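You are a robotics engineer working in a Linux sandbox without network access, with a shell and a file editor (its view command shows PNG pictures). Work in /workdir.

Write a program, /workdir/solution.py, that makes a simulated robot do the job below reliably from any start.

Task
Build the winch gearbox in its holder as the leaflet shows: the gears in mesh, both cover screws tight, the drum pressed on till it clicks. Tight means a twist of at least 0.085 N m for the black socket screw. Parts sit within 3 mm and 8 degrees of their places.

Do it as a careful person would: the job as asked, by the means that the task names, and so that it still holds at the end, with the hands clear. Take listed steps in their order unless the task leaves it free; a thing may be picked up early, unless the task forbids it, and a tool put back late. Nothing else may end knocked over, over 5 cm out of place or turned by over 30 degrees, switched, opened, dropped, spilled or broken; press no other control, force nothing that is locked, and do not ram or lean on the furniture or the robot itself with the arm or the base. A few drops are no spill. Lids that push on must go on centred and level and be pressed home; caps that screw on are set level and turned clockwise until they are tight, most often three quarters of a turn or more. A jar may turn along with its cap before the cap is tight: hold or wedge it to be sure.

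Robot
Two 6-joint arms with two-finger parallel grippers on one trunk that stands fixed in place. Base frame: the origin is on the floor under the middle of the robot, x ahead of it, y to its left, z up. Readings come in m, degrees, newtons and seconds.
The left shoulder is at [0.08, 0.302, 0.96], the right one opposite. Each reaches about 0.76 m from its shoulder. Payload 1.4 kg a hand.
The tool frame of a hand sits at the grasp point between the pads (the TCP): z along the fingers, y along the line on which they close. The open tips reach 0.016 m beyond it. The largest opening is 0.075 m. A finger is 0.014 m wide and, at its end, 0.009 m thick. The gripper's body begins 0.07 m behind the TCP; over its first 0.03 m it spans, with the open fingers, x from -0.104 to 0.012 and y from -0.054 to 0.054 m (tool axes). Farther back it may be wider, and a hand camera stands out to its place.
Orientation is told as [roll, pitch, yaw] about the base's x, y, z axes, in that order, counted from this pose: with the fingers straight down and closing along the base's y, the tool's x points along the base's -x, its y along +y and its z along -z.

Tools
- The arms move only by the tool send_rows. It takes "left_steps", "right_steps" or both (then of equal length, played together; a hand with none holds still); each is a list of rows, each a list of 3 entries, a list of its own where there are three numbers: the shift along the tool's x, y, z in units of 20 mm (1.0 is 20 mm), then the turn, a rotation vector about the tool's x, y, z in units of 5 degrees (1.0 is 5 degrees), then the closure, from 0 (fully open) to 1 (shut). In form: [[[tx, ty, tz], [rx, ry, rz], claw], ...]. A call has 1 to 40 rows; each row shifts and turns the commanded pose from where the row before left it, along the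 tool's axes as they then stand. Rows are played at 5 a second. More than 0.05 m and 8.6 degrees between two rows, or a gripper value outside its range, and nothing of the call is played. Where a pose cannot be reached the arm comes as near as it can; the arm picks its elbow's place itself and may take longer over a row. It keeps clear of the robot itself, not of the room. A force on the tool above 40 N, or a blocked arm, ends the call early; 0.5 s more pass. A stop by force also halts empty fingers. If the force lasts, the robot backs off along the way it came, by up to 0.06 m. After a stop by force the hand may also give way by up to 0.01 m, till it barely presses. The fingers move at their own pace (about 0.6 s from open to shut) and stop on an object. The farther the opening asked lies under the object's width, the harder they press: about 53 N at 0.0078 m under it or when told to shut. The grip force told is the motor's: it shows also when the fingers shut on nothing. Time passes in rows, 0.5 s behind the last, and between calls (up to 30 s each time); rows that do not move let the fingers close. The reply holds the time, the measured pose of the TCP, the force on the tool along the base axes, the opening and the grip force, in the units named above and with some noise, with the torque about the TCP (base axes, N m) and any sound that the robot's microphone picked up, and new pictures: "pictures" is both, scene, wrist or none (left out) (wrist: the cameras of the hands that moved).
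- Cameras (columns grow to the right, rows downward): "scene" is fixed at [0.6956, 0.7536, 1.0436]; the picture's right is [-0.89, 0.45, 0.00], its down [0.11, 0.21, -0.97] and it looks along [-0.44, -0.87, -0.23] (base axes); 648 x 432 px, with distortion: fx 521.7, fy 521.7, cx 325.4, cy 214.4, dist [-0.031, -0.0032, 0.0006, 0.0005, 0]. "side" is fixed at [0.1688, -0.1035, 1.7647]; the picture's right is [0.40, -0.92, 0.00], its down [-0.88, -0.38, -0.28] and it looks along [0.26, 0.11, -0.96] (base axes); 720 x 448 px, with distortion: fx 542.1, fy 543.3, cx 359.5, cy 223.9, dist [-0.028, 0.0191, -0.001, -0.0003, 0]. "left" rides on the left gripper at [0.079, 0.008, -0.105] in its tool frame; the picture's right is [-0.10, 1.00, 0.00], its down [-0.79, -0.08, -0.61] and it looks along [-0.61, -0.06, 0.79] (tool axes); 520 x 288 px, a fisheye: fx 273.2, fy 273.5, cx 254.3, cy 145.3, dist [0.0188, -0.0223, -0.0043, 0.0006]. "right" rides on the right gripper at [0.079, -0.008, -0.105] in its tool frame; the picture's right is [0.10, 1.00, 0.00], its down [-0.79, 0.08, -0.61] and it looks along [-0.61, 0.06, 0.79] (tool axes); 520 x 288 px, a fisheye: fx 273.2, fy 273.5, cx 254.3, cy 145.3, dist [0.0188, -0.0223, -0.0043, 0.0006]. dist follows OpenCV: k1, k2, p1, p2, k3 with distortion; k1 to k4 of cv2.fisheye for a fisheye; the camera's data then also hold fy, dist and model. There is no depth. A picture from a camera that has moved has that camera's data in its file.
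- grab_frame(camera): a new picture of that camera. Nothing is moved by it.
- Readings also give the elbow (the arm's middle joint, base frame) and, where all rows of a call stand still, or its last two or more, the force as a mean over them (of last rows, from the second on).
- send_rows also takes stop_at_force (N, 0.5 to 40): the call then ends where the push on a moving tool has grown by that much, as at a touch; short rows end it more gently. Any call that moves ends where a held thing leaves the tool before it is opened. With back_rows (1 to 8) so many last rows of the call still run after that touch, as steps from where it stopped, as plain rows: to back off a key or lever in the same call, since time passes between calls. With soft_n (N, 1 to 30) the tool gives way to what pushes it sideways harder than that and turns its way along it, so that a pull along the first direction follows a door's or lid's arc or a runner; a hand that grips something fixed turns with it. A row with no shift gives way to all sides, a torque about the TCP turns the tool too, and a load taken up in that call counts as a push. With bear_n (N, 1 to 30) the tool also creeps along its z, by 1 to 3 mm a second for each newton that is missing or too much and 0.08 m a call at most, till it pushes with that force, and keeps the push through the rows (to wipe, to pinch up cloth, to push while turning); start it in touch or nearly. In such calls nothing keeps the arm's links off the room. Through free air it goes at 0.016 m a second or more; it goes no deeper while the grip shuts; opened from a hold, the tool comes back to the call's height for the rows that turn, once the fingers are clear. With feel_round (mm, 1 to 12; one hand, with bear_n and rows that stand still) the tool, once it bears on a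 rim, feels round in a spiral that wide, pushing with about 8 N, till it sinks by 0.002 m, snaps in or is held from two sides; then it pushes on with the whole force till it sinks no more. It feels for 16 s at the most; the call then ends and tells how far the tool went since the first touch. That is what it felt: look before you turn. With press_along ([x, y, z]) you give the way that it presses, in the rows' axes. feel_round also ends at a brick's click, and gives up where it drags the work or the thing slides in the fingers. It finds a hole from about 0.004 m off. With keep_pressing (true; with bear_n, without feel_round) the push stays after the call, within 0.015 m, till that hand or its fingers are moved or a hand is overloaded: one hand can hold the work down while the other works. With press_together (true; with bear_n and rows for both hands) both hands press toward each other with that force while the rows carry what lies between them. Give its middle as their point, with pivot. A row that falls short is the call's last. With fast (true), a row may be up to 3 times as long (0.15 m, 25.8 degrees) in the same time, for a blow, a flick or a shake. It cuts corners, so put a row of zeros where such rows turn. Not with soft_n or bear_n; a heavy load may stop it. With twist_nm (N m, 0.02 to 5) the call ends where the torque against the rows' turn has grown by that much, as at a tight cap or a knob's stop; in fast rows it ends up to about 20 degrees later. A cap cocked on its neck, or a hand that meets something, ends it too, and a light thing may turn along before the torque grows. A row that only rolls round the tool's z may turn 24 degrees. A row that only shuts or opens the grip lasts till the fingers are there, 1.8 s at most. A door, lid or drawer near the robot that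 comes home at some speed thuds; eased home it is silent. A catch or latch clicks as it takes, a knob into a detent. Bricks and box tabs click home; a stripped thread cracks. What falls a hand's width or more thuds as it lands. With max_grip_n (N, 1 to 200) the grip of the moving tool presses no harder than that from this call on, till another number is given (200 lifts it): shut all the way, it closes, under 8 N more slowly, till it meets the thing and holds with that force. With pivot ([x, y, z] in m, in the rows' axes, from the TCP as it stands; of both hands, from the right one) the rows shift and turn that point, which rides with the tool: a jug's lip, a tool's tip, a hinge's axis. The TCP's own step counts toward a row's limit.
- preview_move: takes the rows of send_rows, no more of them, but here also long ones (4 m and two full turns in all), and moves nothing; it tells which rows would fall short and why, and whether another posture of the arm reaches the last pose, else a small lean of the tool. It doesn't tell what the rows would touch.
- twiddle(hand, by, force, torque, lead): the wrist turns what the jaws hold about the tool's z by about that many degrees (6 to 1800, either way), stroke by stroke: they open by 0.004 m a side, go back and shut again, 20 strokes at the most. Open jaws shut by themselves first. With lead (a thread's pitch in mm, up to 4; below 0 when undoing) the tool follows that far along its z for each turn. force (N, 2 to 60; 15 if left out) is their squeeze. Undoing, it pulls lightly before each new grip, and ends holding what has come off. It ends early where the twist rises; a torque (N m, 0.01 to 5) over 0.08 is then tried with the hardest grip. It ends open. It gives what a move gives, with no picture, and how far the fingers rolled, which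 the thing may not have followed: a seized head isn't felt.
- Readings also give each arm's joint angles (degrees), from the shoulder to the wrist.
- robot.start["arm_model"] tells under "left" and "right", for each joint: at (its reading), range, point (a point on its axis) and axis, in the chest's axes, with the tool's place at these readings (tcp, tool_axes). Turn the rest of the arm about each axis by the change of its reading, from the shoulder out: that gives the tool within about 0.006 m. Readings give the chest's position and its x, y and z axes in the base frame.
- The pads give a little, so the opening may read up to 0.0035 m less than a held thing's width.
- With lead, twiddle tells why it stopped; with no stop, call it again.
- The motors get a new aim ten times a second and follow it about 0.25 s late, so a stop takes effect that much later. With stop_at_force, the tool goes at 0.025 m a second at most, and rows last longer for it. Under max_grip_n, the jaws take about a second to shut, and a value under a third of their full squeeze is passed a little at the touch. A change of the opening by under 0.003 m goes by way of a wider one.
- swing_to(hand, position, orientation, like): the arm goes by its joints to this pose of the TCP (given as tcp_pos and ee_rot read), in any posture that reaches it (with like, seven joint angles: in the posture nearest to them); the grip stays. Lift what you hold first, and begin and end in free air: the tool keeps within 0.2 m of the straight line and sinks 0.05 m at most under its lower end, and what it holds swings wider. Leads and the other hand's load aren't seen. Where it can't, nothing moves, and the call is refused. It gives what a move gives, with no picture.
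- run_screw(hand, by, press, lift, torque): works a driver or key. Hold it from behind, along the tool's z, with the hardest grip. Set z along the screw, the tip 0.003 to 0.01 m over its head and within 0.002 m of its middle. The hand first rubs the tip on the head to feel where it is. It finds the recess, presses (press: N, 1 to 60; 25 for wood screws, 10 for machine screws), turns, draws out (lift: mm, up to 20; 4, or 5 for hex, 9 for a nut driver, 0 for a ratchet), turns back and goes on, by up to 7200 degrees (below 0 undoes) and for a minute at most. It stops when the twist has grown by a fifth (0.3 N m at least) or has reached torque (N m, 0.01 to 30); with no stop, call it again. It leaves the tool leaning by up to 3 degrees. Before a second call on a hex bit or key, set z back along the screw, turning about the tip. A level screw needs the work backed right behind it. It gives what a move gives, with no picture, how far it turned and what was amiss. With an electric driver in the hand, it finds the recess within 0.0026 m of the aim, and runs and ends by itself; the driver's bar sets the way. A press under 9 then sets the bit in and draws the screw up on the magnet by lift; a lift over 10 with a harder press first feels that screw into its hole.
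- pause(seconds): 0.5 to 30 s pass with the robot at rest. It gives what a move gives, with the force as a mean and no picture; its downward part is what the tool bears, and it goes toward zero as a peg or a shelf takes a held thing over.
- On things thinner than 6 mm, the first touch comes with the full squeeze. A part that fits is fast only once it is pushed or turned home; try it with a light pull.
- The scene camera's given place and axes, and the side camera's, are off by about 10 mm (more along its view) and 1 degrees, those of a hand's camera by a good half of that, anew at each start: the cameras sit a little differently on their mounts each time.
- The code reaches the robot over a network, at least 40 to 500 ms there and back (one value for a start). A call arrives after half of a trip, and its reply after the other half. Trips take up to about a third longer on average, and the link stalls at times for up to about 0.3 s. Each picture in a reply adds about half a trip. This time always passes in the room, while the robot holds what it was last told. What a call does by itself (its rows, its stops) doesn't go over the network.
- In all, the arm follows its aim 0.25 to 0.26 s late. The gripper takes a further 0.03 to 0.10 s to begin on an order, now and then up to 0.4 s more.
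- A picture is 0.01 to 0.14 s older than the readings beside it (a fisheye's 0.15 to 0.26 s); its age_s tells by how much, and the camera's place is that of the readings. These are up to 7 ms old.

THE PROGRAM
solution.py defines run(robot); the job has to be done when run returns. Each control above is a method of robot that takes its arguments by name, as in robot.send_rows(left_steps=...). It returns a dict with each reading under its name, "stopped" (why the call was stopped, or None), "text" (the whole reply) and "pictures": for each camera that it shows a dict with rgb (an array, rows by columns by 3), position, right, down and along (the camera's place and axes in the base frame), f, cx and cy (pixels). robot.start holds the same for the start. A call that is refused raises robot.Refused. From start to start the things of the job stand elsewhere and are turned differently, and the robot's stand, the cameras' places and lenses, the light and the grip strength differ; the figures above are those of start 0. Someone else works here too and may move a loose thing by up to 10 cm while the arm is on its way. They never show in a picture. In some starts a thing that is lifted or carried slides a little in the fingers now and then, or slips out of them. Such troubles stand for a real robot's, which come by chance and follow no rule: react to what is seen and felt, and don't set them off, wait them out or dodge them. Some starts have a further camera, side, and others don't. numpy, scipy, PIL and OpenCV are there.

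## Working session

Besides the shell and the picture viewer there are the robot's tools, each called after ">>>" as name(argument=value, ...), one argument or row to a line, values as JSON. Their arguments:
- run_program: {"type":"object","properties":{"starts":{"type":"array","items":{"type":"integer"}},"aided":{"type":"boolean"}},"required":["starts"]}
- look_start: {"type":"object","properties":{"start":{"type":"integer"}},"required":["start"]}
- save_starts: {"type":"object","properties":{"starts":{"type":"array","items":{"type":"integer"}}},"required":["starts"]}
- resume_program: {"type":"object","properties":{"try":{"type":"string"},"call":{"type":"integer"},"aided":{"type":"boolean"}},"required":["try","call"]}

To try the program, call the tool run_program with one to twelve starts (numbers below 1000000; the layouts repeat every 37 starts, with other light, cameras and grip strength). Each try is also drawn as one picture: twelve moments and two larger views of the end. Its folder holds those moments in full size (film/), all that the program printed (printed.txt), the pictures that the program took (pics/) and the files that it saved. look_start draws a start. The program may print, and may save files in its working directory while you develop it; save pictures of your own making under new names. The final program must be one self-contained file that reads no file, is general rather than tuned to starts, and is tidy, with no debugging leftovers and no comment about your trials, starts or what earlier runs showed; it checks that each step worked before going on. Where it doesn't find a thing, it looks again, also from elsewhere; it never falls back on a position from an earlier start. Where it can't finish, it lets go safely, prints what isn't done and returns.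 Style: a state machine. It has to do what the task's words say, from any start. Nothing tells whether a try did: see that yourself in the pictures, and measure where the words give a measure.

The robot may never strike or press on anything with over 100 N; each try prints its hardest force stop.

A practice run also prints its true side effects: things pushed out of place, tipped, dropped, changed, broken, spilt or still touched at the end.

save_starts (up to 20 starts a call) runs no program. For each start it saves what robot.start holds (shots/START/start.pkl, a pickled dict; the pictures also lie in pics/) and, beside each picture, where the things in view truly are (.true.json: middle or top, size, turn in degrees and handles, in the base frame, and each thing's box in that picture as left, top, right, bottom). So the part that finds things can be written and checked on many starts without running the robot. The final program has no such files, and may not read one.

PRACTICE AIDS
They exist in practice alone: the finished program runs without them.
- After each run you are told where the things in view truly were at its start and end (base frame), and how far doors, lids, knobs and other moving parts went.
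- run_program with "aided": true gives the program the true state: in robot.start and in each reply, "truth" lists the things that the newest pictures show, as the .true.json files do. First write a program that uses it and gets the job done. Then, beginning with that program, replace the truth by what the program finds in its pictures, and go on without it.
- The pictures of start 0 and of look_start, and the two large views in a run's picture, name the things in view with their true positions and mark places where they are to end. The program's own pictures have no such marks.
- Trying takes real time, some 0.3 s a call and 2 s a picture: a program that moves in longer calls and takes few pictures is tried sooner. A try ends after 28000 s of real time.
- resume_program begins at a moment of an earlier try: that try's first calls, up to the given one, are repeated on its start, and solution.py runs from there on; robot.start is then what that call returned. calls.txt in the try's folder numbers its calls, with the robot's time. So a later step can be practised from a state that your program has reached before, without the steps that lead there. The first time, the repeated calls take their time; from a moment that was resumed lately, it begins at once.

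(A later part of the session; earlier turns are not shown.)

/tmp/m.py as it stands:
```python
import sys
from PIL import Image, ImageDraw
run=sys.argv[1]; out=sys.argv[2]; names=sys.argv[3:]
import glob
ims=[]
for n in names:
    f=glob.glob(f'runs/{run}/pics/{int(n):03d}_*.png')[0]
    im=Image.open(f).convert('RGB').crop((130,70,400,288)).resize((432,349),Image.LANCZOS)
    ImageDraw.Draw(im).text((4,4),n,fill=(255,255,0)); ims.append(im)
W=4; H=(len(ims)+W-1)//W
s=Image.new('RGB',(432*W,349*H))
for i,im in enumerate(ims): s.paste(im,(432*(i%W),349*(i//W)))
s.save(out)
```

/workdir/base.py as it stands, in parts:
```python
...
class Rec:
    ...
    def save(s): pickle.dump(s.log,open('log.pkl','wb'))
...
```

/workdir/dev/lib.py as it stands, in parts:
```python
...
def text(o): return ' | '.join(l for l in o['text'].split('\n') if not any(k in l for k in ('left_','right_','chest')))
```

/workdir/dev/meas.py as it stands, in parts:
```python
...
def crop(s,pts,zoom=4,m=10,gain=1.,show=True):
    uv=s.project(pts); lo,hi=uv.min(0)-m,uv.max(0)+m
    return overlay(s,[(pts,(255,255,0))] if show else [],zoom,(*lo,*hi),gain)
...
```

View /workdir/runs/047_start123/film.png

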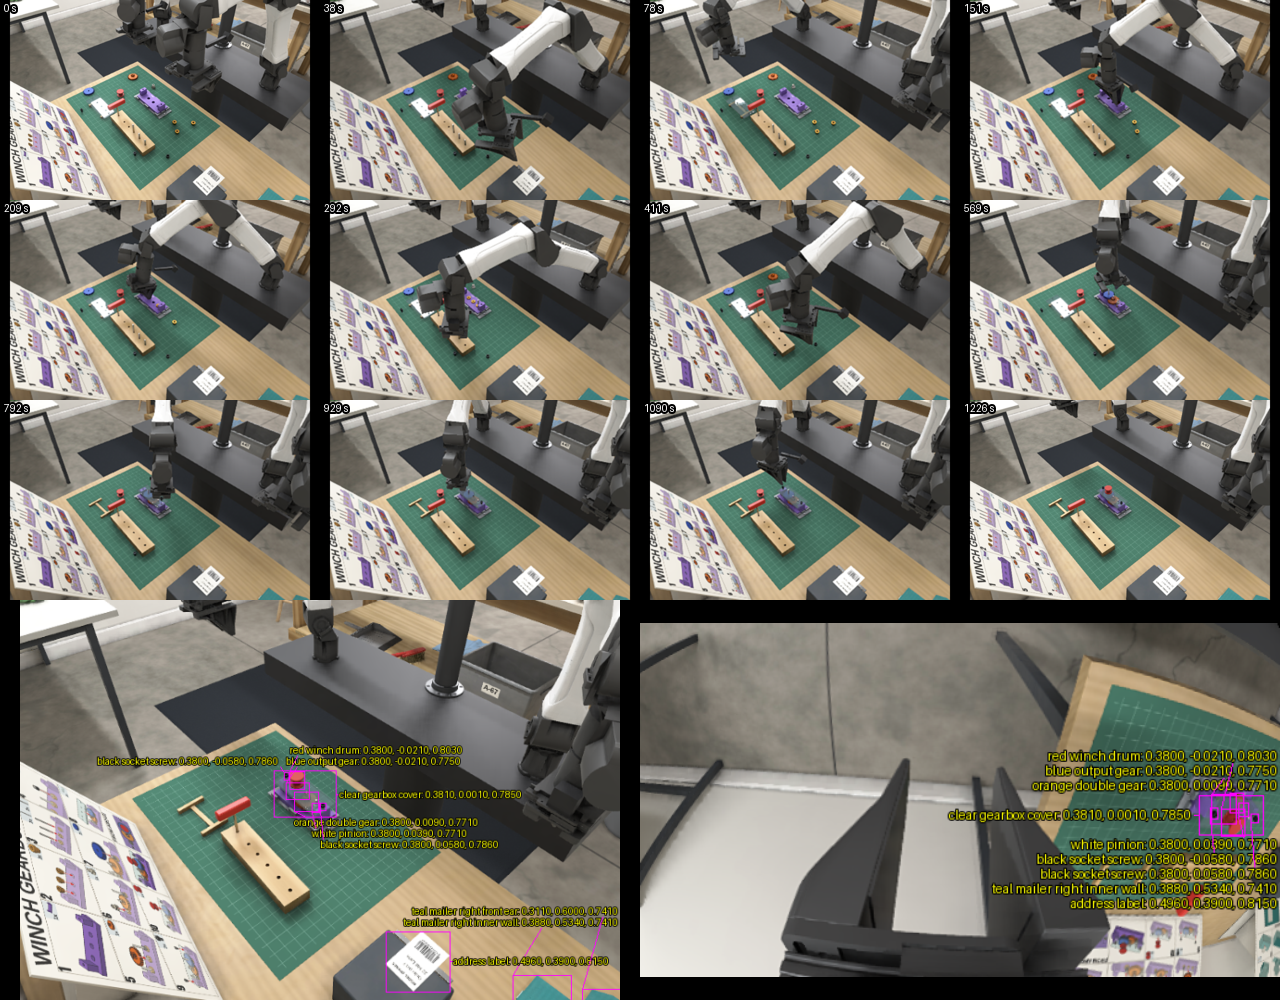

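```bash
cd /workdir; python3 /tmp/m.py 047_start115 /tmp/a.png 311 315 320 326 330 334 336 339 341 343 345 378; sed -n 1,60p solution.py; grep -n "def \|^class " solution.py | tail -70; sed -n '290,372p' runs/047_start115/calls.txt | tr '\n' ';'
```

```text
"""Builds the winch gearbox in its holder, in the order of the leaflet.

The hand cameras find their own place from the grid of the cutting mat, and
that corrects the arms' readings. Each part is found by its colour, measured
by its edges, carried on a path that is checked against a model of the table
top, put in by sight and touch, and looked at again before the next step.
Lengths are in metres, angles in degrees unless a name says otherwise.
"""
import collections
import copy
import functools
import itertools

import cv2
import numpy as np

MM = 0.001
TABLE = 0.740                       # height of the table top
MAT = TABLE + 0.5 * MM              # height of the cutting mat's face
GRID = 0.020                        # pitch of the lines on the mat
UP = np.array([0.0, 0.0, 1.0])
FINGERS_DOWN = np.diag([-1.0, 1.0, -1.0])
NEXT, LAST = np.array([1, 2, 0]), np.array([2, 0, 1])
HANDS = ('left', 'right')
SIDE = {'left': 1.0, 'right': -1.0}


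class Trouble(Exception):
    """A step did not go as it should; the text says what was seen or felt."""


# --------------------------------------------------------------------------
# Poses
# --------------------------------------------------------------------------

def norm(v):
    return np.sqrt(np.square(v).sum(-1))


def unit(v):
    return v / (norm(v)[..., None] + 1e-12)


def cross(a, b):
    return a.take(NEXT, -1) * b.take(LAST, -1) - a.take(LAST, -1) * b.take(NEXT, -1)


def turn(rotvec):
    return cv2.Rodrigues(np.asarray(rotvec, float))[0]


def rotvec(R):
    return cv2.Rodrigues(R)[0].ravel()


def angle_between(A, B):
    return np.degrees(np.arccos(np.clip((np.trace(A.T @ B) - 1) / 2, -1, 1)))


def wrap(angle, period=360.0):
1958:def between(arm, start, goal):
1970:def way_over(arm, start, goal, relief, skin, margin):
1988:def way_up(arm, pose, level):
1998:def head_grasp(point, yaw, gap=2.5 * MM):
2003:def plan_turning(arms, bench, screw):
2019:class Hunt:
2024:    def __init__(self, yaw, doubt):
2029:    def missed(self, offset):
2032:    def chances(self):
2035:    def best(self):
2038:    def promising(self, offset):
2075:def view_of(arm, view, origin=(0.0, 0.0)):
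2082:class Job:
2085:    def __init__(self, robot):
2102:    def run(self):
2116:    def use(self, arm):
2122:    def way_to(self, goal, margin=EASY):
2132:    def go_toward(self, goal):
2143:    def travel(self, goal):
2147:    def descend(self, pose):
2153:    def rise(self, height):
2157:    def part(self):
2162:    def height(self):
2167:    def width(self):
2171:    def holding(self, pose, height):
2175:    def hop(self, height):
2179:    def hover(self, level):
2186:    def sink(self, level, rim=None, past=6 * MM):
2202:    def passes(self, level, unloaded=np.inf):
2209:        def bears():
2212:        def under():
2219:    def feel_over(self, point, over, under, opening):
2236:    def close_on(self):
2244:    def check_grip(self):
2248:    def let_go(self):
2254:    def see_thing(self, shot, doubt):
2274:    def see_block(self, shot):
2287:    def see_case(self, shot):
2292:    def views_from(self, poses):
2300:    def calibrate(self, pictures):
2313:    def orient(self):
2326:    def survey(self):
2344:    def search(self):
2363:    def examine(self):
2377:    def choose(self):
2401:    def approach(self):
2423:    def grip(self):
2435:    def carry(self):
2449:    def set_down(self):
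2461:    def thread(self):
2492:    def twist_in(self):
2499:    def seat(self):
2516:    def press(self):
2526:    def release(self):
2535:    def feel(self):
2550:    def take_again(self):
2564:    def inspect(self):
2582:    def fasten(self):
2587:    def reach_screw(self):
2611:    def sticking_out(self):
2615:    def on_head(self, yaw, point=None):
2619:    def run_down(self):
2630:    def tighten(self):
2644:    def check_screw(self):
2657:    def done(self):
2665:    def recover(self):
2699:    def place_aside(self):
2707:    def put_aside(self):
2715:    def finish(self):
2727:def run(robot):
290 708.4 s send_rows;291 715.5 s preview_move;292 719.0 s send_rows;293 720.0 s send_rows;294 723.4 s send_rows;295 724.4 s send_rows;296 725.9 s send_rows;297 727.7 s send_rows;298 728.7 s send_rows;299 735.8 s send_rows;300 736.8 s send_rows;301 739.4 s send_rows;302 740.4 s send_rows;303 743.1 s send_rows;304 744.0 s send_rows;305 745.9 s send_rows;306 747.5 s send_rows;307 748.6 s send_rows;308 751.1 s send_rows;309 752.4 s send_rows;310 754.6 s send_rows;311 756.0 s send_rows;312 758.1 s send_rows;313 759.5 s send_rows;314 761.2 s send_rows;315 762.4 s send_rows;316 763.9 s send_rows;317 765.7 s send_rows;318 767.1 s send_rows;319 768.4 s send_rows;320 770.2 s send_rows;321 771.3 s send_rows;322 772.9 s send_rows;323 774.6 s send_rows;324 775.7 s send_rows;325 777.3 s send_rows;326 779.2 s send_rows;327 780.4 s send_rows;328 781.8 s send_rows;329 783.7 s send_rows;330 784.9 s send_rows;331 787.1 s send_rows;332 789.0 s send_rows;333 790.4 s send_rows;334 792.7 s send_rows;335 793.7 s send_rows;336 795.3 s send_rows;337 797.7 s send_rows;338 798.9 s send_rows;339 802.9 s send_rows;340 804.2 s send_rows;341 805.7 s send_rows;342 807.9 s send_rows;343 809.4 s send_rows;344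 811.8 s send_rows;345 817.9 s send_rows;346 818.9 s send_rows;347 825.1 s send_rows;348 826.1 s send_rows;349 830.4 s send_rows;350 831.3 s send_rows;351 838.2 s send_rows;352 839.2 s send_rows;353 847.0 s send_rows;354 848.0 s send_rows;355 852.2 s send_rows;356 853.2 s send_rows;357 865.6 s send_rows;358 866.5 s send_rows;359 869.5 s send_rows;360 870.4 s send_rows;361 873.5 s send_rows;362 874.5 s send_rows;363 878.7 s send_rows;364 879.6 s send_rows;365 884.2 s send_rows;366 885.2 s send_rows;367 890.3 s send_rows;368 891.2 s send_rows;369 894.1 s send_rows;370 895.1 s send_rows;371 900.5 s send_rows;372 906.2 s send_rows;
```

View /tmp/a.png

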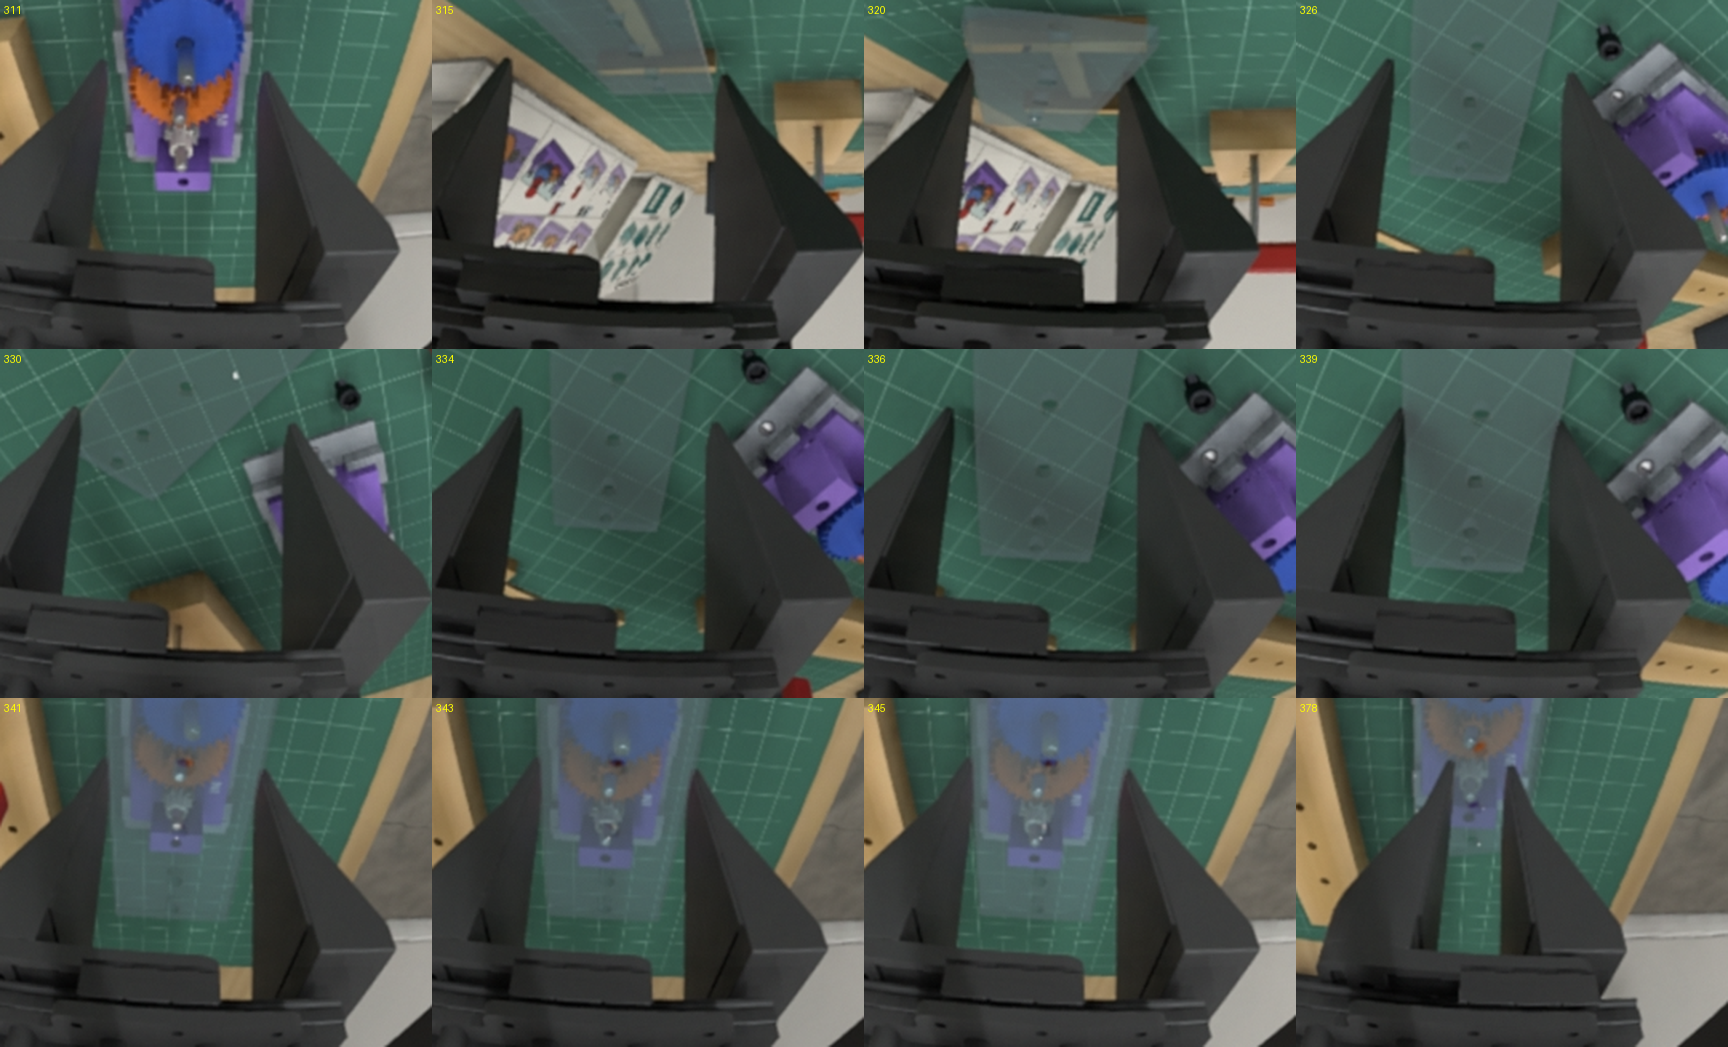

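```bash
cd /workdir; python3 - <<'E'
from PIL import Image, ImageDraw
import glob
ns=[378,389,391,394,396,398]
s=Image.new('RGB',(780*2,432*3))
for i,n in enumerate(ns):
    im=Image.open(glob.glob(f'runs/047_start115/pics/{n:03d}_*.png')[0]).convert('RGB').resize((780,432),Image.LANCZOS)
    ImageDraw.Draw(im).text((4,4),str(n),fill=(255,255,0)); s.paste(im,(780*(i%2),432*(i//2)))
s.save('/tmp/b.png')
E
sed -n 2495,2728p solution.py; ls start0/pics; ls *.png *.md 2>/dev/null | head -30
```

```text
        if self.height > inside:
            self.arm.wiggle(self.part.p, [7, 14, 7, 0, -7, -14, -7, 0], 4.5 * MM)
        return self.height < inside

    def seat(self):
        """Lowers the part to its seat. One that catches, as on its mate's teeth, is lifted and turned a little."""
        step, first = self.plan.step, self.target
        pitch, away = CATCHES.get(step.kind, (0, 0))
        found = at(first.p - self.bench.case @ at((0, step.place), 0), 0)
        for misses in range(9 if pitch else 1 if step.kind == 'bush' else 4):
            if misses:
                self.target = Pose(first.p + self.bench.case.R[:, 1] * away * 0.7 * MM - found * (misses % 3) / 2,
                                   spin(wrap(misses * 0.382, 1) * pitch) @ first.R)
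                self.hop(self.height + 5 * MM)
            high = self.height > step.seat + (SEATED if pitch else SEATED / 2)
            if high and (not pitch or self.passes(step.seat + 8 * MM)):
                self.sink(step.seat)
            if self.height < step.seat + SEATED:
                break
        return self.release

    def press(self):
        """Presses the drum on till it clicks."""
        arm = self.arm
        self.sink(self.plan.step.seat)
        for _ in range(10):
            if arm.clicked or arm.force[2] > MOST_PRESS:
                break
            arm.shift(-UP * 2 * MM, step=MM, settle=2)
        return self.release

    def release(self):
        step, thing = self.plan.step, self.thing
        seated = self.height < step.seat + SEATED
        thing.pose = self.bench.seat_of(step)
        self.bench.leans.pop(OUT if step.kind == 'cover' else step.place, None)
        self.let_go()
        self.bench.fitted.append(thing)
        return self.inspect if seated else self.feel

    def feel(self):
        """Presses with the fingertips on a part that may not be home, and so feels how high it stands."""
        step, thing = self.plan.step, self.thing
        thing.pose = self.bench.seat_of(step)
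        slack = (7.5 if step.kind == 'screw' else 3.5) * MM
        proud = self.feel_over(thing.pose @ at((0, 0), thing.shape.height), step.entry - step.seat, slack,
                               min(GRIPS[step.kind].width - MM, 18 * MM) if step.kind in ON_SHAFT else 0)
        if proud < -slack:
            self.bench.fitted.remove(thing)
            raise Trouble(f'the {thing.kind} is not at its place')
        if proud < SEATED:
            return self.fasten
        thing.pose = thing.pose.shifted(UP * proud)
        return self.take_again

    def take_again(self):
        """Grips a part that stands too high, to seat it once more. A cocked bush has to stand on the mat first."""
        plan, thing, arm = self.plan, self.thing, self.arm
        self.troubles += 1
        if self.troubles >= MOST_TROUBLES:
            raise Trouble(f'the {thing.kind} does not go down to its seat')
        plan.width = GRIPS[thing.kind].width
        arm.set_opening(plan.width + LET_GO)
        self.descend(grasp_of(thing, arm.pose.yaw - thing.pose.yaw, arm.pose.tilt))
        self.close_on()
        self.bench.fitted.remove(thing)
        self.target = thing.pose
        return {'drum': self.press, 'bush': self.put_aside}.get(thing.kind, self.seat)

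    def inspect(self):
        """Sees whether the part and its shaft have stayed where they belong. In doubt, the fingers feel it."""
        thing, place = self.thing, self.plan.step.place
        self.rise(0.03)
        shot = self.arm.look()
        self.see_case(shot)
        share = align(shot, thing.shape.outline, thing.pose, freedom((1, 1, 0.5), (0.5, 0.5, 1)), 2)[1]
        if thing.kind in SHAFTS + ('spacer', 'blue gear'):
            top = self.bench.case @ Pose([0, place, SHAFT_TOPS[place]])
            lean, stands = shaft_top(shot, top)
            self.bench.leans[place] = 0.8 * lean * (stands > 0.35)
            if thing.kind in SHAFTS:
                share = stands
            elif stands < 0.3 and self.feel_over(top.p, 0, 5 * MM, 0) < -5 * MM:
                print(f'the shaft has toppled with the {thing.kind}')
                return self.finish
        return self.fasten if max(share, thing.likeness(shot)[0]) > 0.3 else self.feel

    def fasten(self):
        return self.take_again if self.thing.kind == 'drum' and not self.arm.clicked else self.done

    # ---- states: turning a screw ----

    def reach_screw(self):
        """Sees the screw from both ends of a stroke, and puts the open fingers around its head."""
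        step = self.todo[0]
        screw = self.thing = self.bench.at_place(step.place)[-1]
        arm, *self.stroke = plan_turning(self.arms, self.bench, screw)
        self.use(arm)
        arm.claw, fits = 1 - ROUND_HEAD / OPENING, []
        for yaw in self.stroke[::-1]:
            self.travel(head_grasp(screw.pose.p, yaw, 0.025))
            shot = arm.look()
            self.see_case(shot)
            screw.pose = self.bench.case @ Pose([0, step.place, SCREW_HOME + self.sticking_out()])
            fits.append(align(shot, above(screw.shape, 9 * MM), screw.pose, freedom((1, 1, 0), (1.5, 1.5, 0.3))))
        seen, share = max(fits, key=lambda fit: fit[1])
        if share < 0.35 and self.troubles > (0 if screw.turned < STARTED else 2):
            self.bench.fitted.remove(screw)
            self.todo.insert(0, step._replace(work='fit'))
            screw.turned, self.stroke = 0.0, None
            return self.search
        beside = share > 0.5 and not screw.turned and norm(seen.p - screw.pose.p) > 1.5 * MM
        for over in (7 * MM, 0):
            self.descend(self.on_head(self.stroke[0], (seen if beside else screw.pose).p).shifted(UP * over))
        return self.run_down

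    def sticking_out(self):
        """How far the head of the screw is over the cover, by the turns that it has had."""
        return 3 * MM * max(0.0, 1 - self.thing.turned / RUN_DOWN)

    def on_head(self, yaw, point=None):
        """The tool's pose with this heading and the fingertips around the head of the screw."""
        return head_grasp(self.thing.pose.p if point is None else point, yaw, 2.3 * MM + 0.6 * self.sticking_out())

    def run_down(self):
        """Turns the screw stroke by stroke, with a light grip on its head."""
        arm, screw, (first, last) = self.arm, self.thing, self.stroke
        starting = self.todo[0].work == 'start'
        while screw.turned < (STARTED if starting else RUN_DOWN):
            arm.move(self.on_head(last), opening=0, max_grip_n=15)
            self.check_grip()
            screw.turned += first - last
            arm.move(self.on_head(first), opening=ROUND_HEAD, learn=0.4)
        return self.done if starting else self.tighten

    def tighten(self):
        """Twists the screw with the full grip, till two strokes have met the torque."""
        arm, (first, last), stops = self.arm, self.stroke, 0
        for _ in np.arange(0, RUN_DOWN, first - last):
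            arm.move(self.on_head(first), opening=ROUND_HEAD, learn=0.4)
            arm.set_opening(0, max_grip_n=200)
            self.check_grip()
            stops += arm.twist(first - last, TIGHT)
            if stops == 2:
                arm.set_opening(ROUND_HEAD)
                return self.check_screw
        self.thing.turned = 0.0
        raise Trouble('the screw does not get tight')

    def check_screw(self):
        """Sees whether the head of the screw is down on the cover."""
        screw = self.thing
        self.rise(0.025)
        shot = self.arm.look()
        self.see_case(shot)
        screw.pose = self.bench.case @ Pose([0, self.todo[0].place, SCREW_HOME])
        pose, share = align(shot, above(screw.shape, 9 * MM), screw.pose, freedom((1, 1, 0), (0.3, 0.3, 2)))
        if share > 0.4 and pose.p[2] > screw.pose.p[2] + 2 * MM and self.troubles < 2:
            screw.turned = STARTED
            raise Trouble('the head of the screw is not down')
        return self.done

    def done(self):
        self.todo.pop(0)
        self.troubles = self.plans = 0
        self.stroke = None
        return self.choose

    # ---- states: when something went wrong, and the end ----

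    def recover(self):
        """Sees what there is in the hand and in the case, and where to go on from there."""
        plan, thing, arm = self.plan, self.thing, self.arm
        if not self.bench.case:
            return self.orient
        if self.stroke:
            arm.set_opening(ROUND_HEAD)
            return self.choose
        if thing is None or plan is None and self.troubles % 2:
            for arm in self.arms:
                arm.barred = []
            return self.survey
        if plan is None:
            return self.search
        if self.held and arm.width > plan.width - 4.5 * MM:
            if not plan.step:
                arm.barred.append(plan.goal @ self.held.inv())
            return self.carry if thing.kind in SHAFTS else self.put_aside
        carried, self.held = self.held and self.part, None
        arm.set_opening(plan.opening)
        if carried:
            thing.pose = Pose(at(carried.p, TABLE))
            beside = norm((carried.p - plan.goal.p)[:2]) if plan.step else np.inf
            if beside < 6 * MM and carried.p[2] < TABLE + plan.step.entry - PECK:
                self.bench.fitted.append(thing)
                return self.feel
            self.under = self.bench.seat_of(plan.step) if beside < 0.02 else None
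        elif thing in self.bench.fitted:
            self.bench.fitted.remove(thing)
            self.under = thing.pose = self.bench.seat_of(plan.step)
        elif thing in self.bench.loose:
            arm.barred.append(plan.grasp())
        return self.search

    def place_aside(self):
        """Where the part in the hand can be left: on the mat or where it came from, which suits the cover best."""
        plan, relief = self.plan, self.bench.relief()
        back = self.origin if plan_goal(plan, self.held, [self.origin], 0.02, relief)[0] > -np.inf else None
        if back and self.thing.kind == 'cover':
            return back
        return next(places_aside(plan, self.held, self.bench, relief), back)

    def put_aside(self):
        """Chooses a place for the part in the hand, so that it can be gripped anew."""
        plan = self.plan
        self.thing.pose, plan.width = self.part, self.arm.width + 1.5 * MM
        if goal := self.place_aside():
            plan.goal, plan.step = goal, None
        return self.carry

    def finish(self):
        """Sets down what is still in the hand, and moves the hand away."""
        if self.held:
            if goal := self.place_aside():
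                self.go_toward(within_reach(self.arm, goal.shifted(UP * 0.015) @ self.held.inv()))
            self.arm.touch(self.height, 12)
        if self.held or self.stroke:
            self.let_go()
        self.go_toward(view_of(self.arm, PARK))
        return None


def run(robot):
    Job(robot).run()
000_left.json
000_left.png
000_right.json
000_right.png
000_scene.json
000_scene.png
000_side.json
000_side.png
```

View /tmp/b.png

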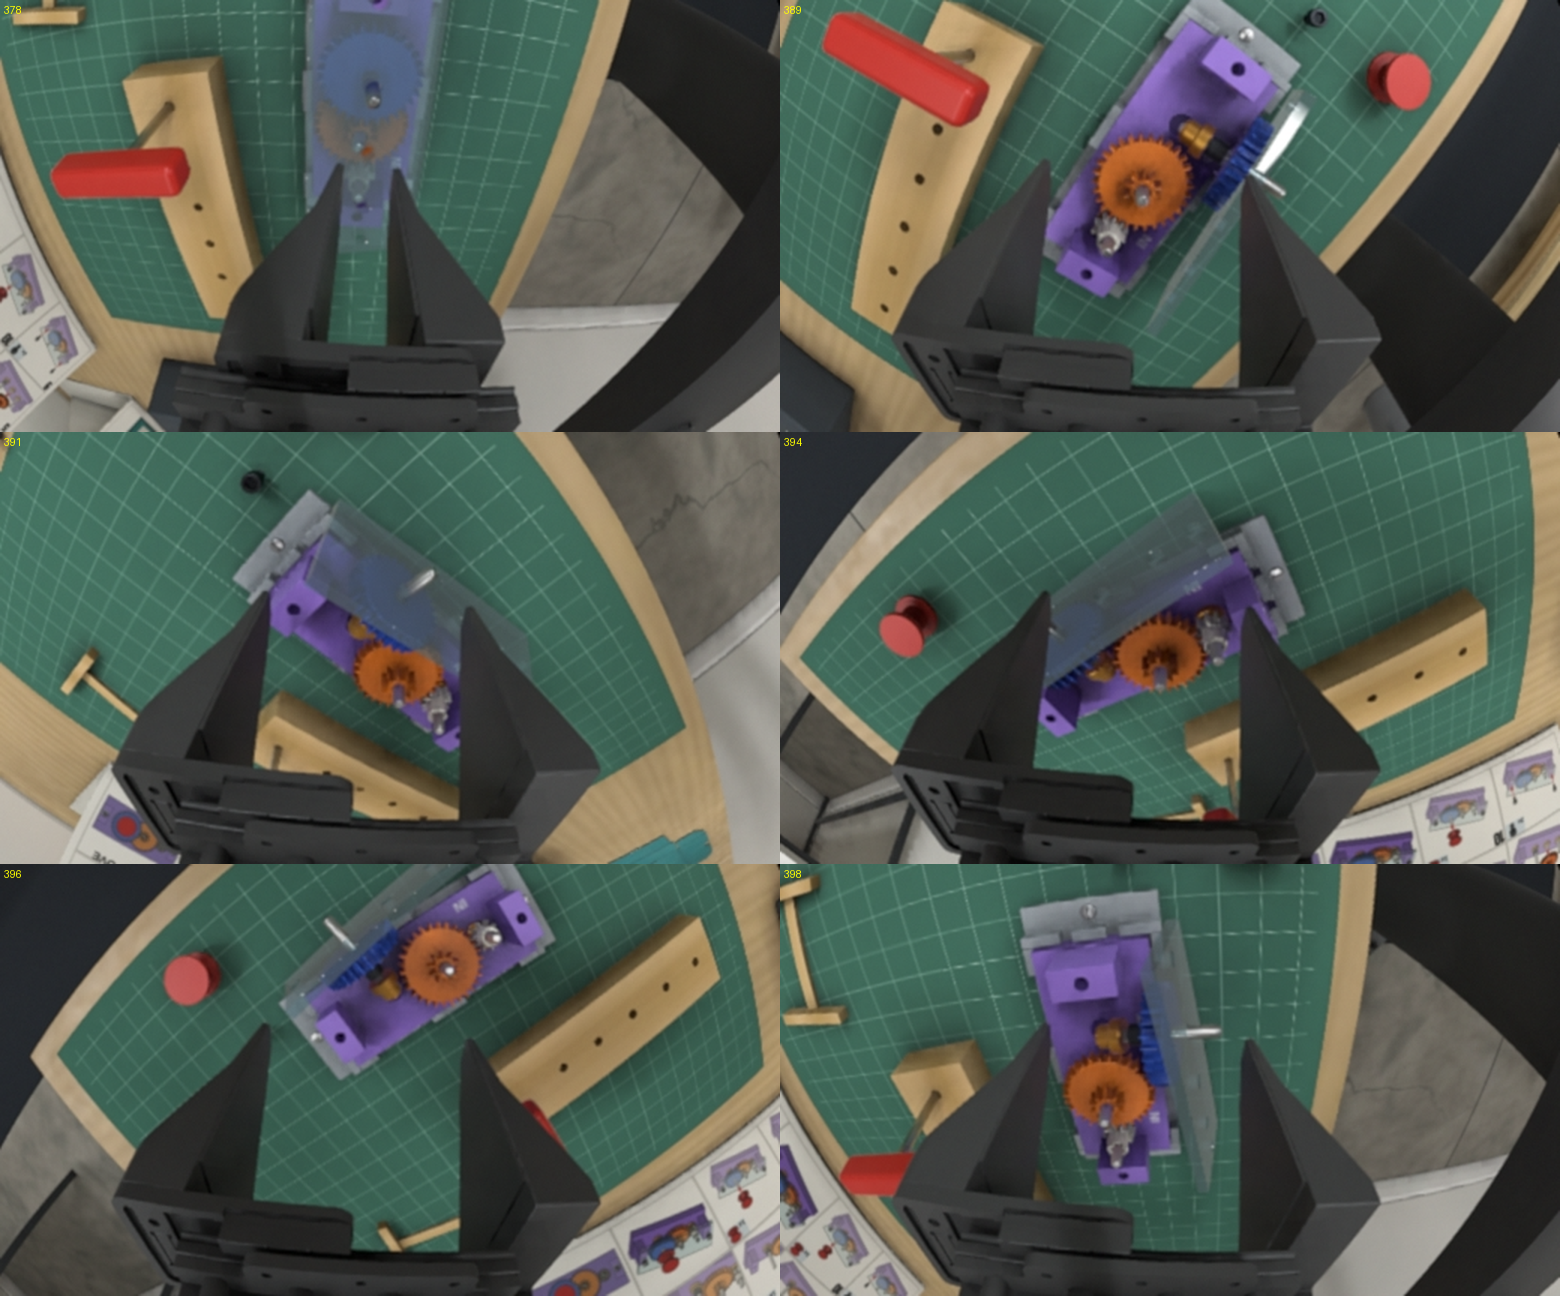

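```bash
cd /workdir; grep -n "TIGHT\b" solution.py; grep -n -A28 "def twist(" solution.py; ls /tmp/*.png | head -80; ls shots | head -50
```

```text
2068:TIGHT = 0.13                                # N m, with room for the errors of the reading
2637:            stops += arm.twist(first - last, TIGHT)
660:    def twist(self, angle, torque):
661-        """Turns the tool slowly about its own z, by angle at the most; whether it met this torque."""
662-        count = int(np.ceil(angle / 2))
663-        rows = [[[0, 0, 0], [0, 0, angle / count / 5], self.claw]] * count
664-        return 'torque' in (self.send(rows, self.aim @ Pose([0, 0, 0], spin(angle)), twist_nm=torque) or '')
665-
666-    def wiggle(self, point, yaws, sink=0.0, **options):
667-        """Turns through these angles about the upright line through a point, sinking at the start."""
668-        now = self.reading()
669-        true = self.correction.true(now)
670-        rows, aim = [], self.aim
671-        for count, yaw in enumerate(yaws, 1):
672-            pose = Pose(point + spin(yaw) @ (true.p - point) - UP * sink * min(1, count / 3), spin(yaw) @ true.R)
673-            goal = self.aim.nudged(self.correction.read(pose).minus(now))
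674-            rows += self.rows(aim, goal, 0.01)
675-            aim = goal
676-        return self.send(rows, aim, **options)
677-
678-    def set_opening(self, width, **options):
679-        self.claw = float(np.clip(1 - width / OPENING, 0, 1))
680-        return self.send(self.still(2), self.aim, **options)
681-
682-    def snap(self):
683-        """A picture with the pose that the arm reads. Pictures are late, so the arm rests for a row first."""
684-        self.send(self.still(1), self.aim, pictures='wrist')
685-        return dict(self.reply['pictures'][self.hand], read=self.reading())
686-
687-    def look(self, picture=None):
688-        """A picture with the camera's true pose. What it tells is learnt by the correction."""
/tmp/a.png
/tmp/b.png
/tmp/c_046_start22.png
/tmp/c_046_start78.png
/tmp/m.png
/tmp/m2.png
0
1
10
11
12
13
14
15
16
17
18
19
2
20
21
22
23
24
25
26
27
28
29
3
30
31
32
33
34
35
36
4
5
6
7
8
9
```

```bash
cd /workdir; python3 - <<'E'
from PIL import Image, ImageDraw
import glob, numpy as np, cv2
s=Image.new('RGB',(420*4,420*3))
for i,st in enumerate(range(112,124)):
    f=sorted(glob.glob(f'runs/047_start{st}/film/*.png'))[-1]
    im=Image.open(f).convert('RGB'); a=np.array(im)
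    h=cv2.cvtColor(a,cv2.COLOR_RGB2HSV)
    green=((h[...,0]>65)&(h[...,0]<88)&(h[...,1]>80)).astype(np.uint8)
    green=cv2.morphologyEx(green,cv2.MORPH_CLOSE,np.ones((5,5),np.uint8))
    cs,_=cv2.findContours(green,cv2.RETR_EXTERNAL,cv2.CHAIN_APPROX_SIMPLE)
    m=np.zeros_like(green); cv2.fillConvexPoly(m,cv2.convexHull(max(cs,key=cv2.contourArea)),1)
    p=(h[...,0]>122)&(h[...,0]<148)&(h[...,1]>50)&(m>0)
    y,x=np.nonzero(p); cx,cy=int(np.median(x)),int(np.median(y)); r=im.width//11
    c=im.crop((cx-r,cy-r,cx+r,cy+r)).resize((420,420),Image.LANCZOS)
    ImageDraw.Draw(c).text((4,4),str(st),fill=(255,255,0)); s.paste(c,(420*(i%4),420*(i//4)))
s.save('/tmp/ends.png')
E
for s in $(seq 112 123); do echo "== $s: $(tr '\n' '|' < runs/047_start$s/printed.txt | cut -c1-300)"; done; cmp solution.py runs/047_start123/solution.py && echo "solution.py is the program that was run"
```

```text
== 112: take_again: the fingers stand 0 mm apart on the cover|choose: no way was found to take the screw|
== 113: grip: the fingers stand 0 mm apart on the spacer|
== 114: 
== 115: approach: the blue gear is not where it was|take_again: the fingers stand 0 mm apart on the cover|choose: the cover was not found|choose: the cover was not found|choose: the cover was not found|choose: no way was found to take the cover|choose: the cover was not found|choose: the cover was not found
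== 116: 
== 117: approach: the orange gear is not where it was|run_down: the fingers stand 0 mm apart on the screw|
== 118: approach: the bush is not where it was|
== 119: 
== 120: 
== 121: approach: the bush is not where it was|
== 122: 
== 123: grip: the fingers stand 0 mm apart on the spacer|grip: the screw is not where it was|
solution.py is the program that was run
numpy/_core/fromnumeric.py:3860: RuntimeWarning: Mean of empty slice.
  return _methods._mean(a, axis=axis, dtype=dtype,
numpy/_core/_methods.py:144: RuntimeWarning: invalid value encountered in scalar divide
  ret = ret.dtype.type(ret / rcount)
Traceback (most recent call last):
  File "<stdin>", line 13, in <module>
ValueError: cannot convert float NaN to integer
```

View /tmp/ends.png

```text
The path /tmp/ends.png does not exist. Please provide a valid path.
```

```bash
cd /workdir; python3 - <<'E'
from PIL import Image, ImageDraw
import glob
s=Image.new('RGB',(432*4,349*3))
for i,st in enumerate(range(112,124)):
    f=sorted(glob.glob(f'runs/047_start{st}/pics/*.png'))[-1]
    c=Image.open(f).convert('RGB').crop((130,0,400,218)).resize((432,349),Image.LANCZOS)
    ImageDraw.Draw(c).text((4,4),str(st),fill=(255,255,0)); s.paste(c,(432*(i%4),349*(i//4)))
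s.save('/tmp/ends.png')
E
```

```text
(no output)
```

View /tmp/ends.png

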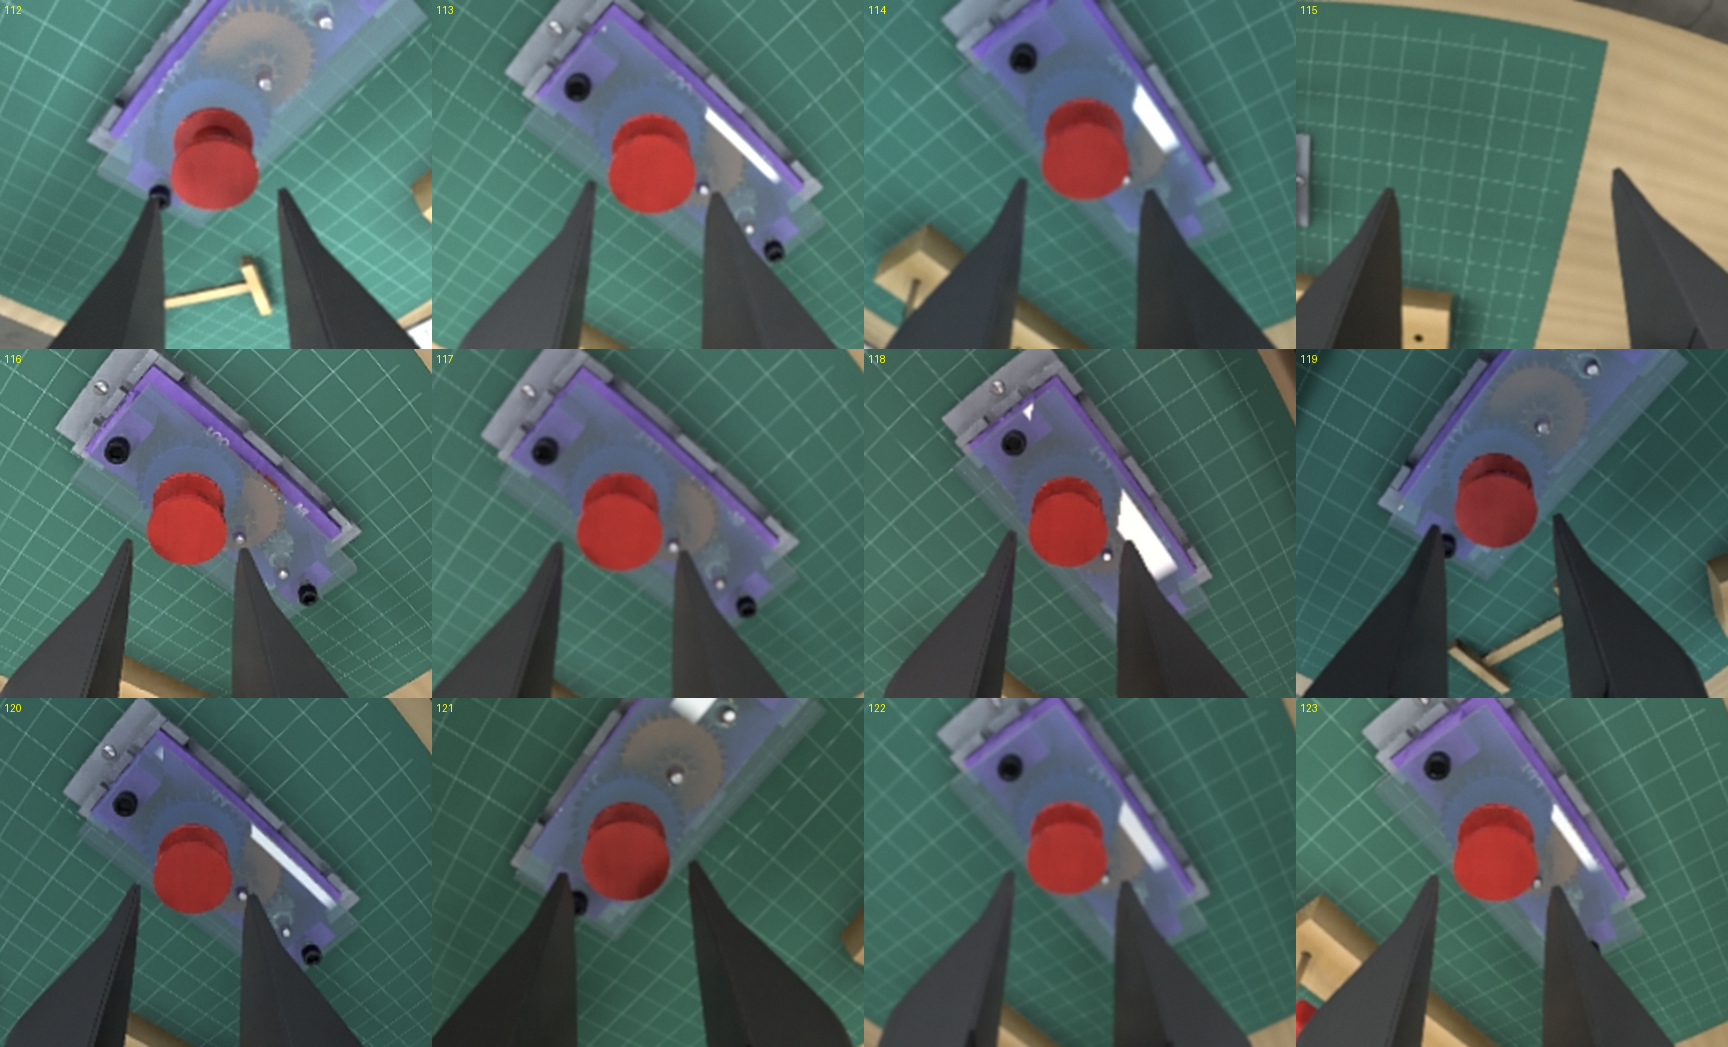

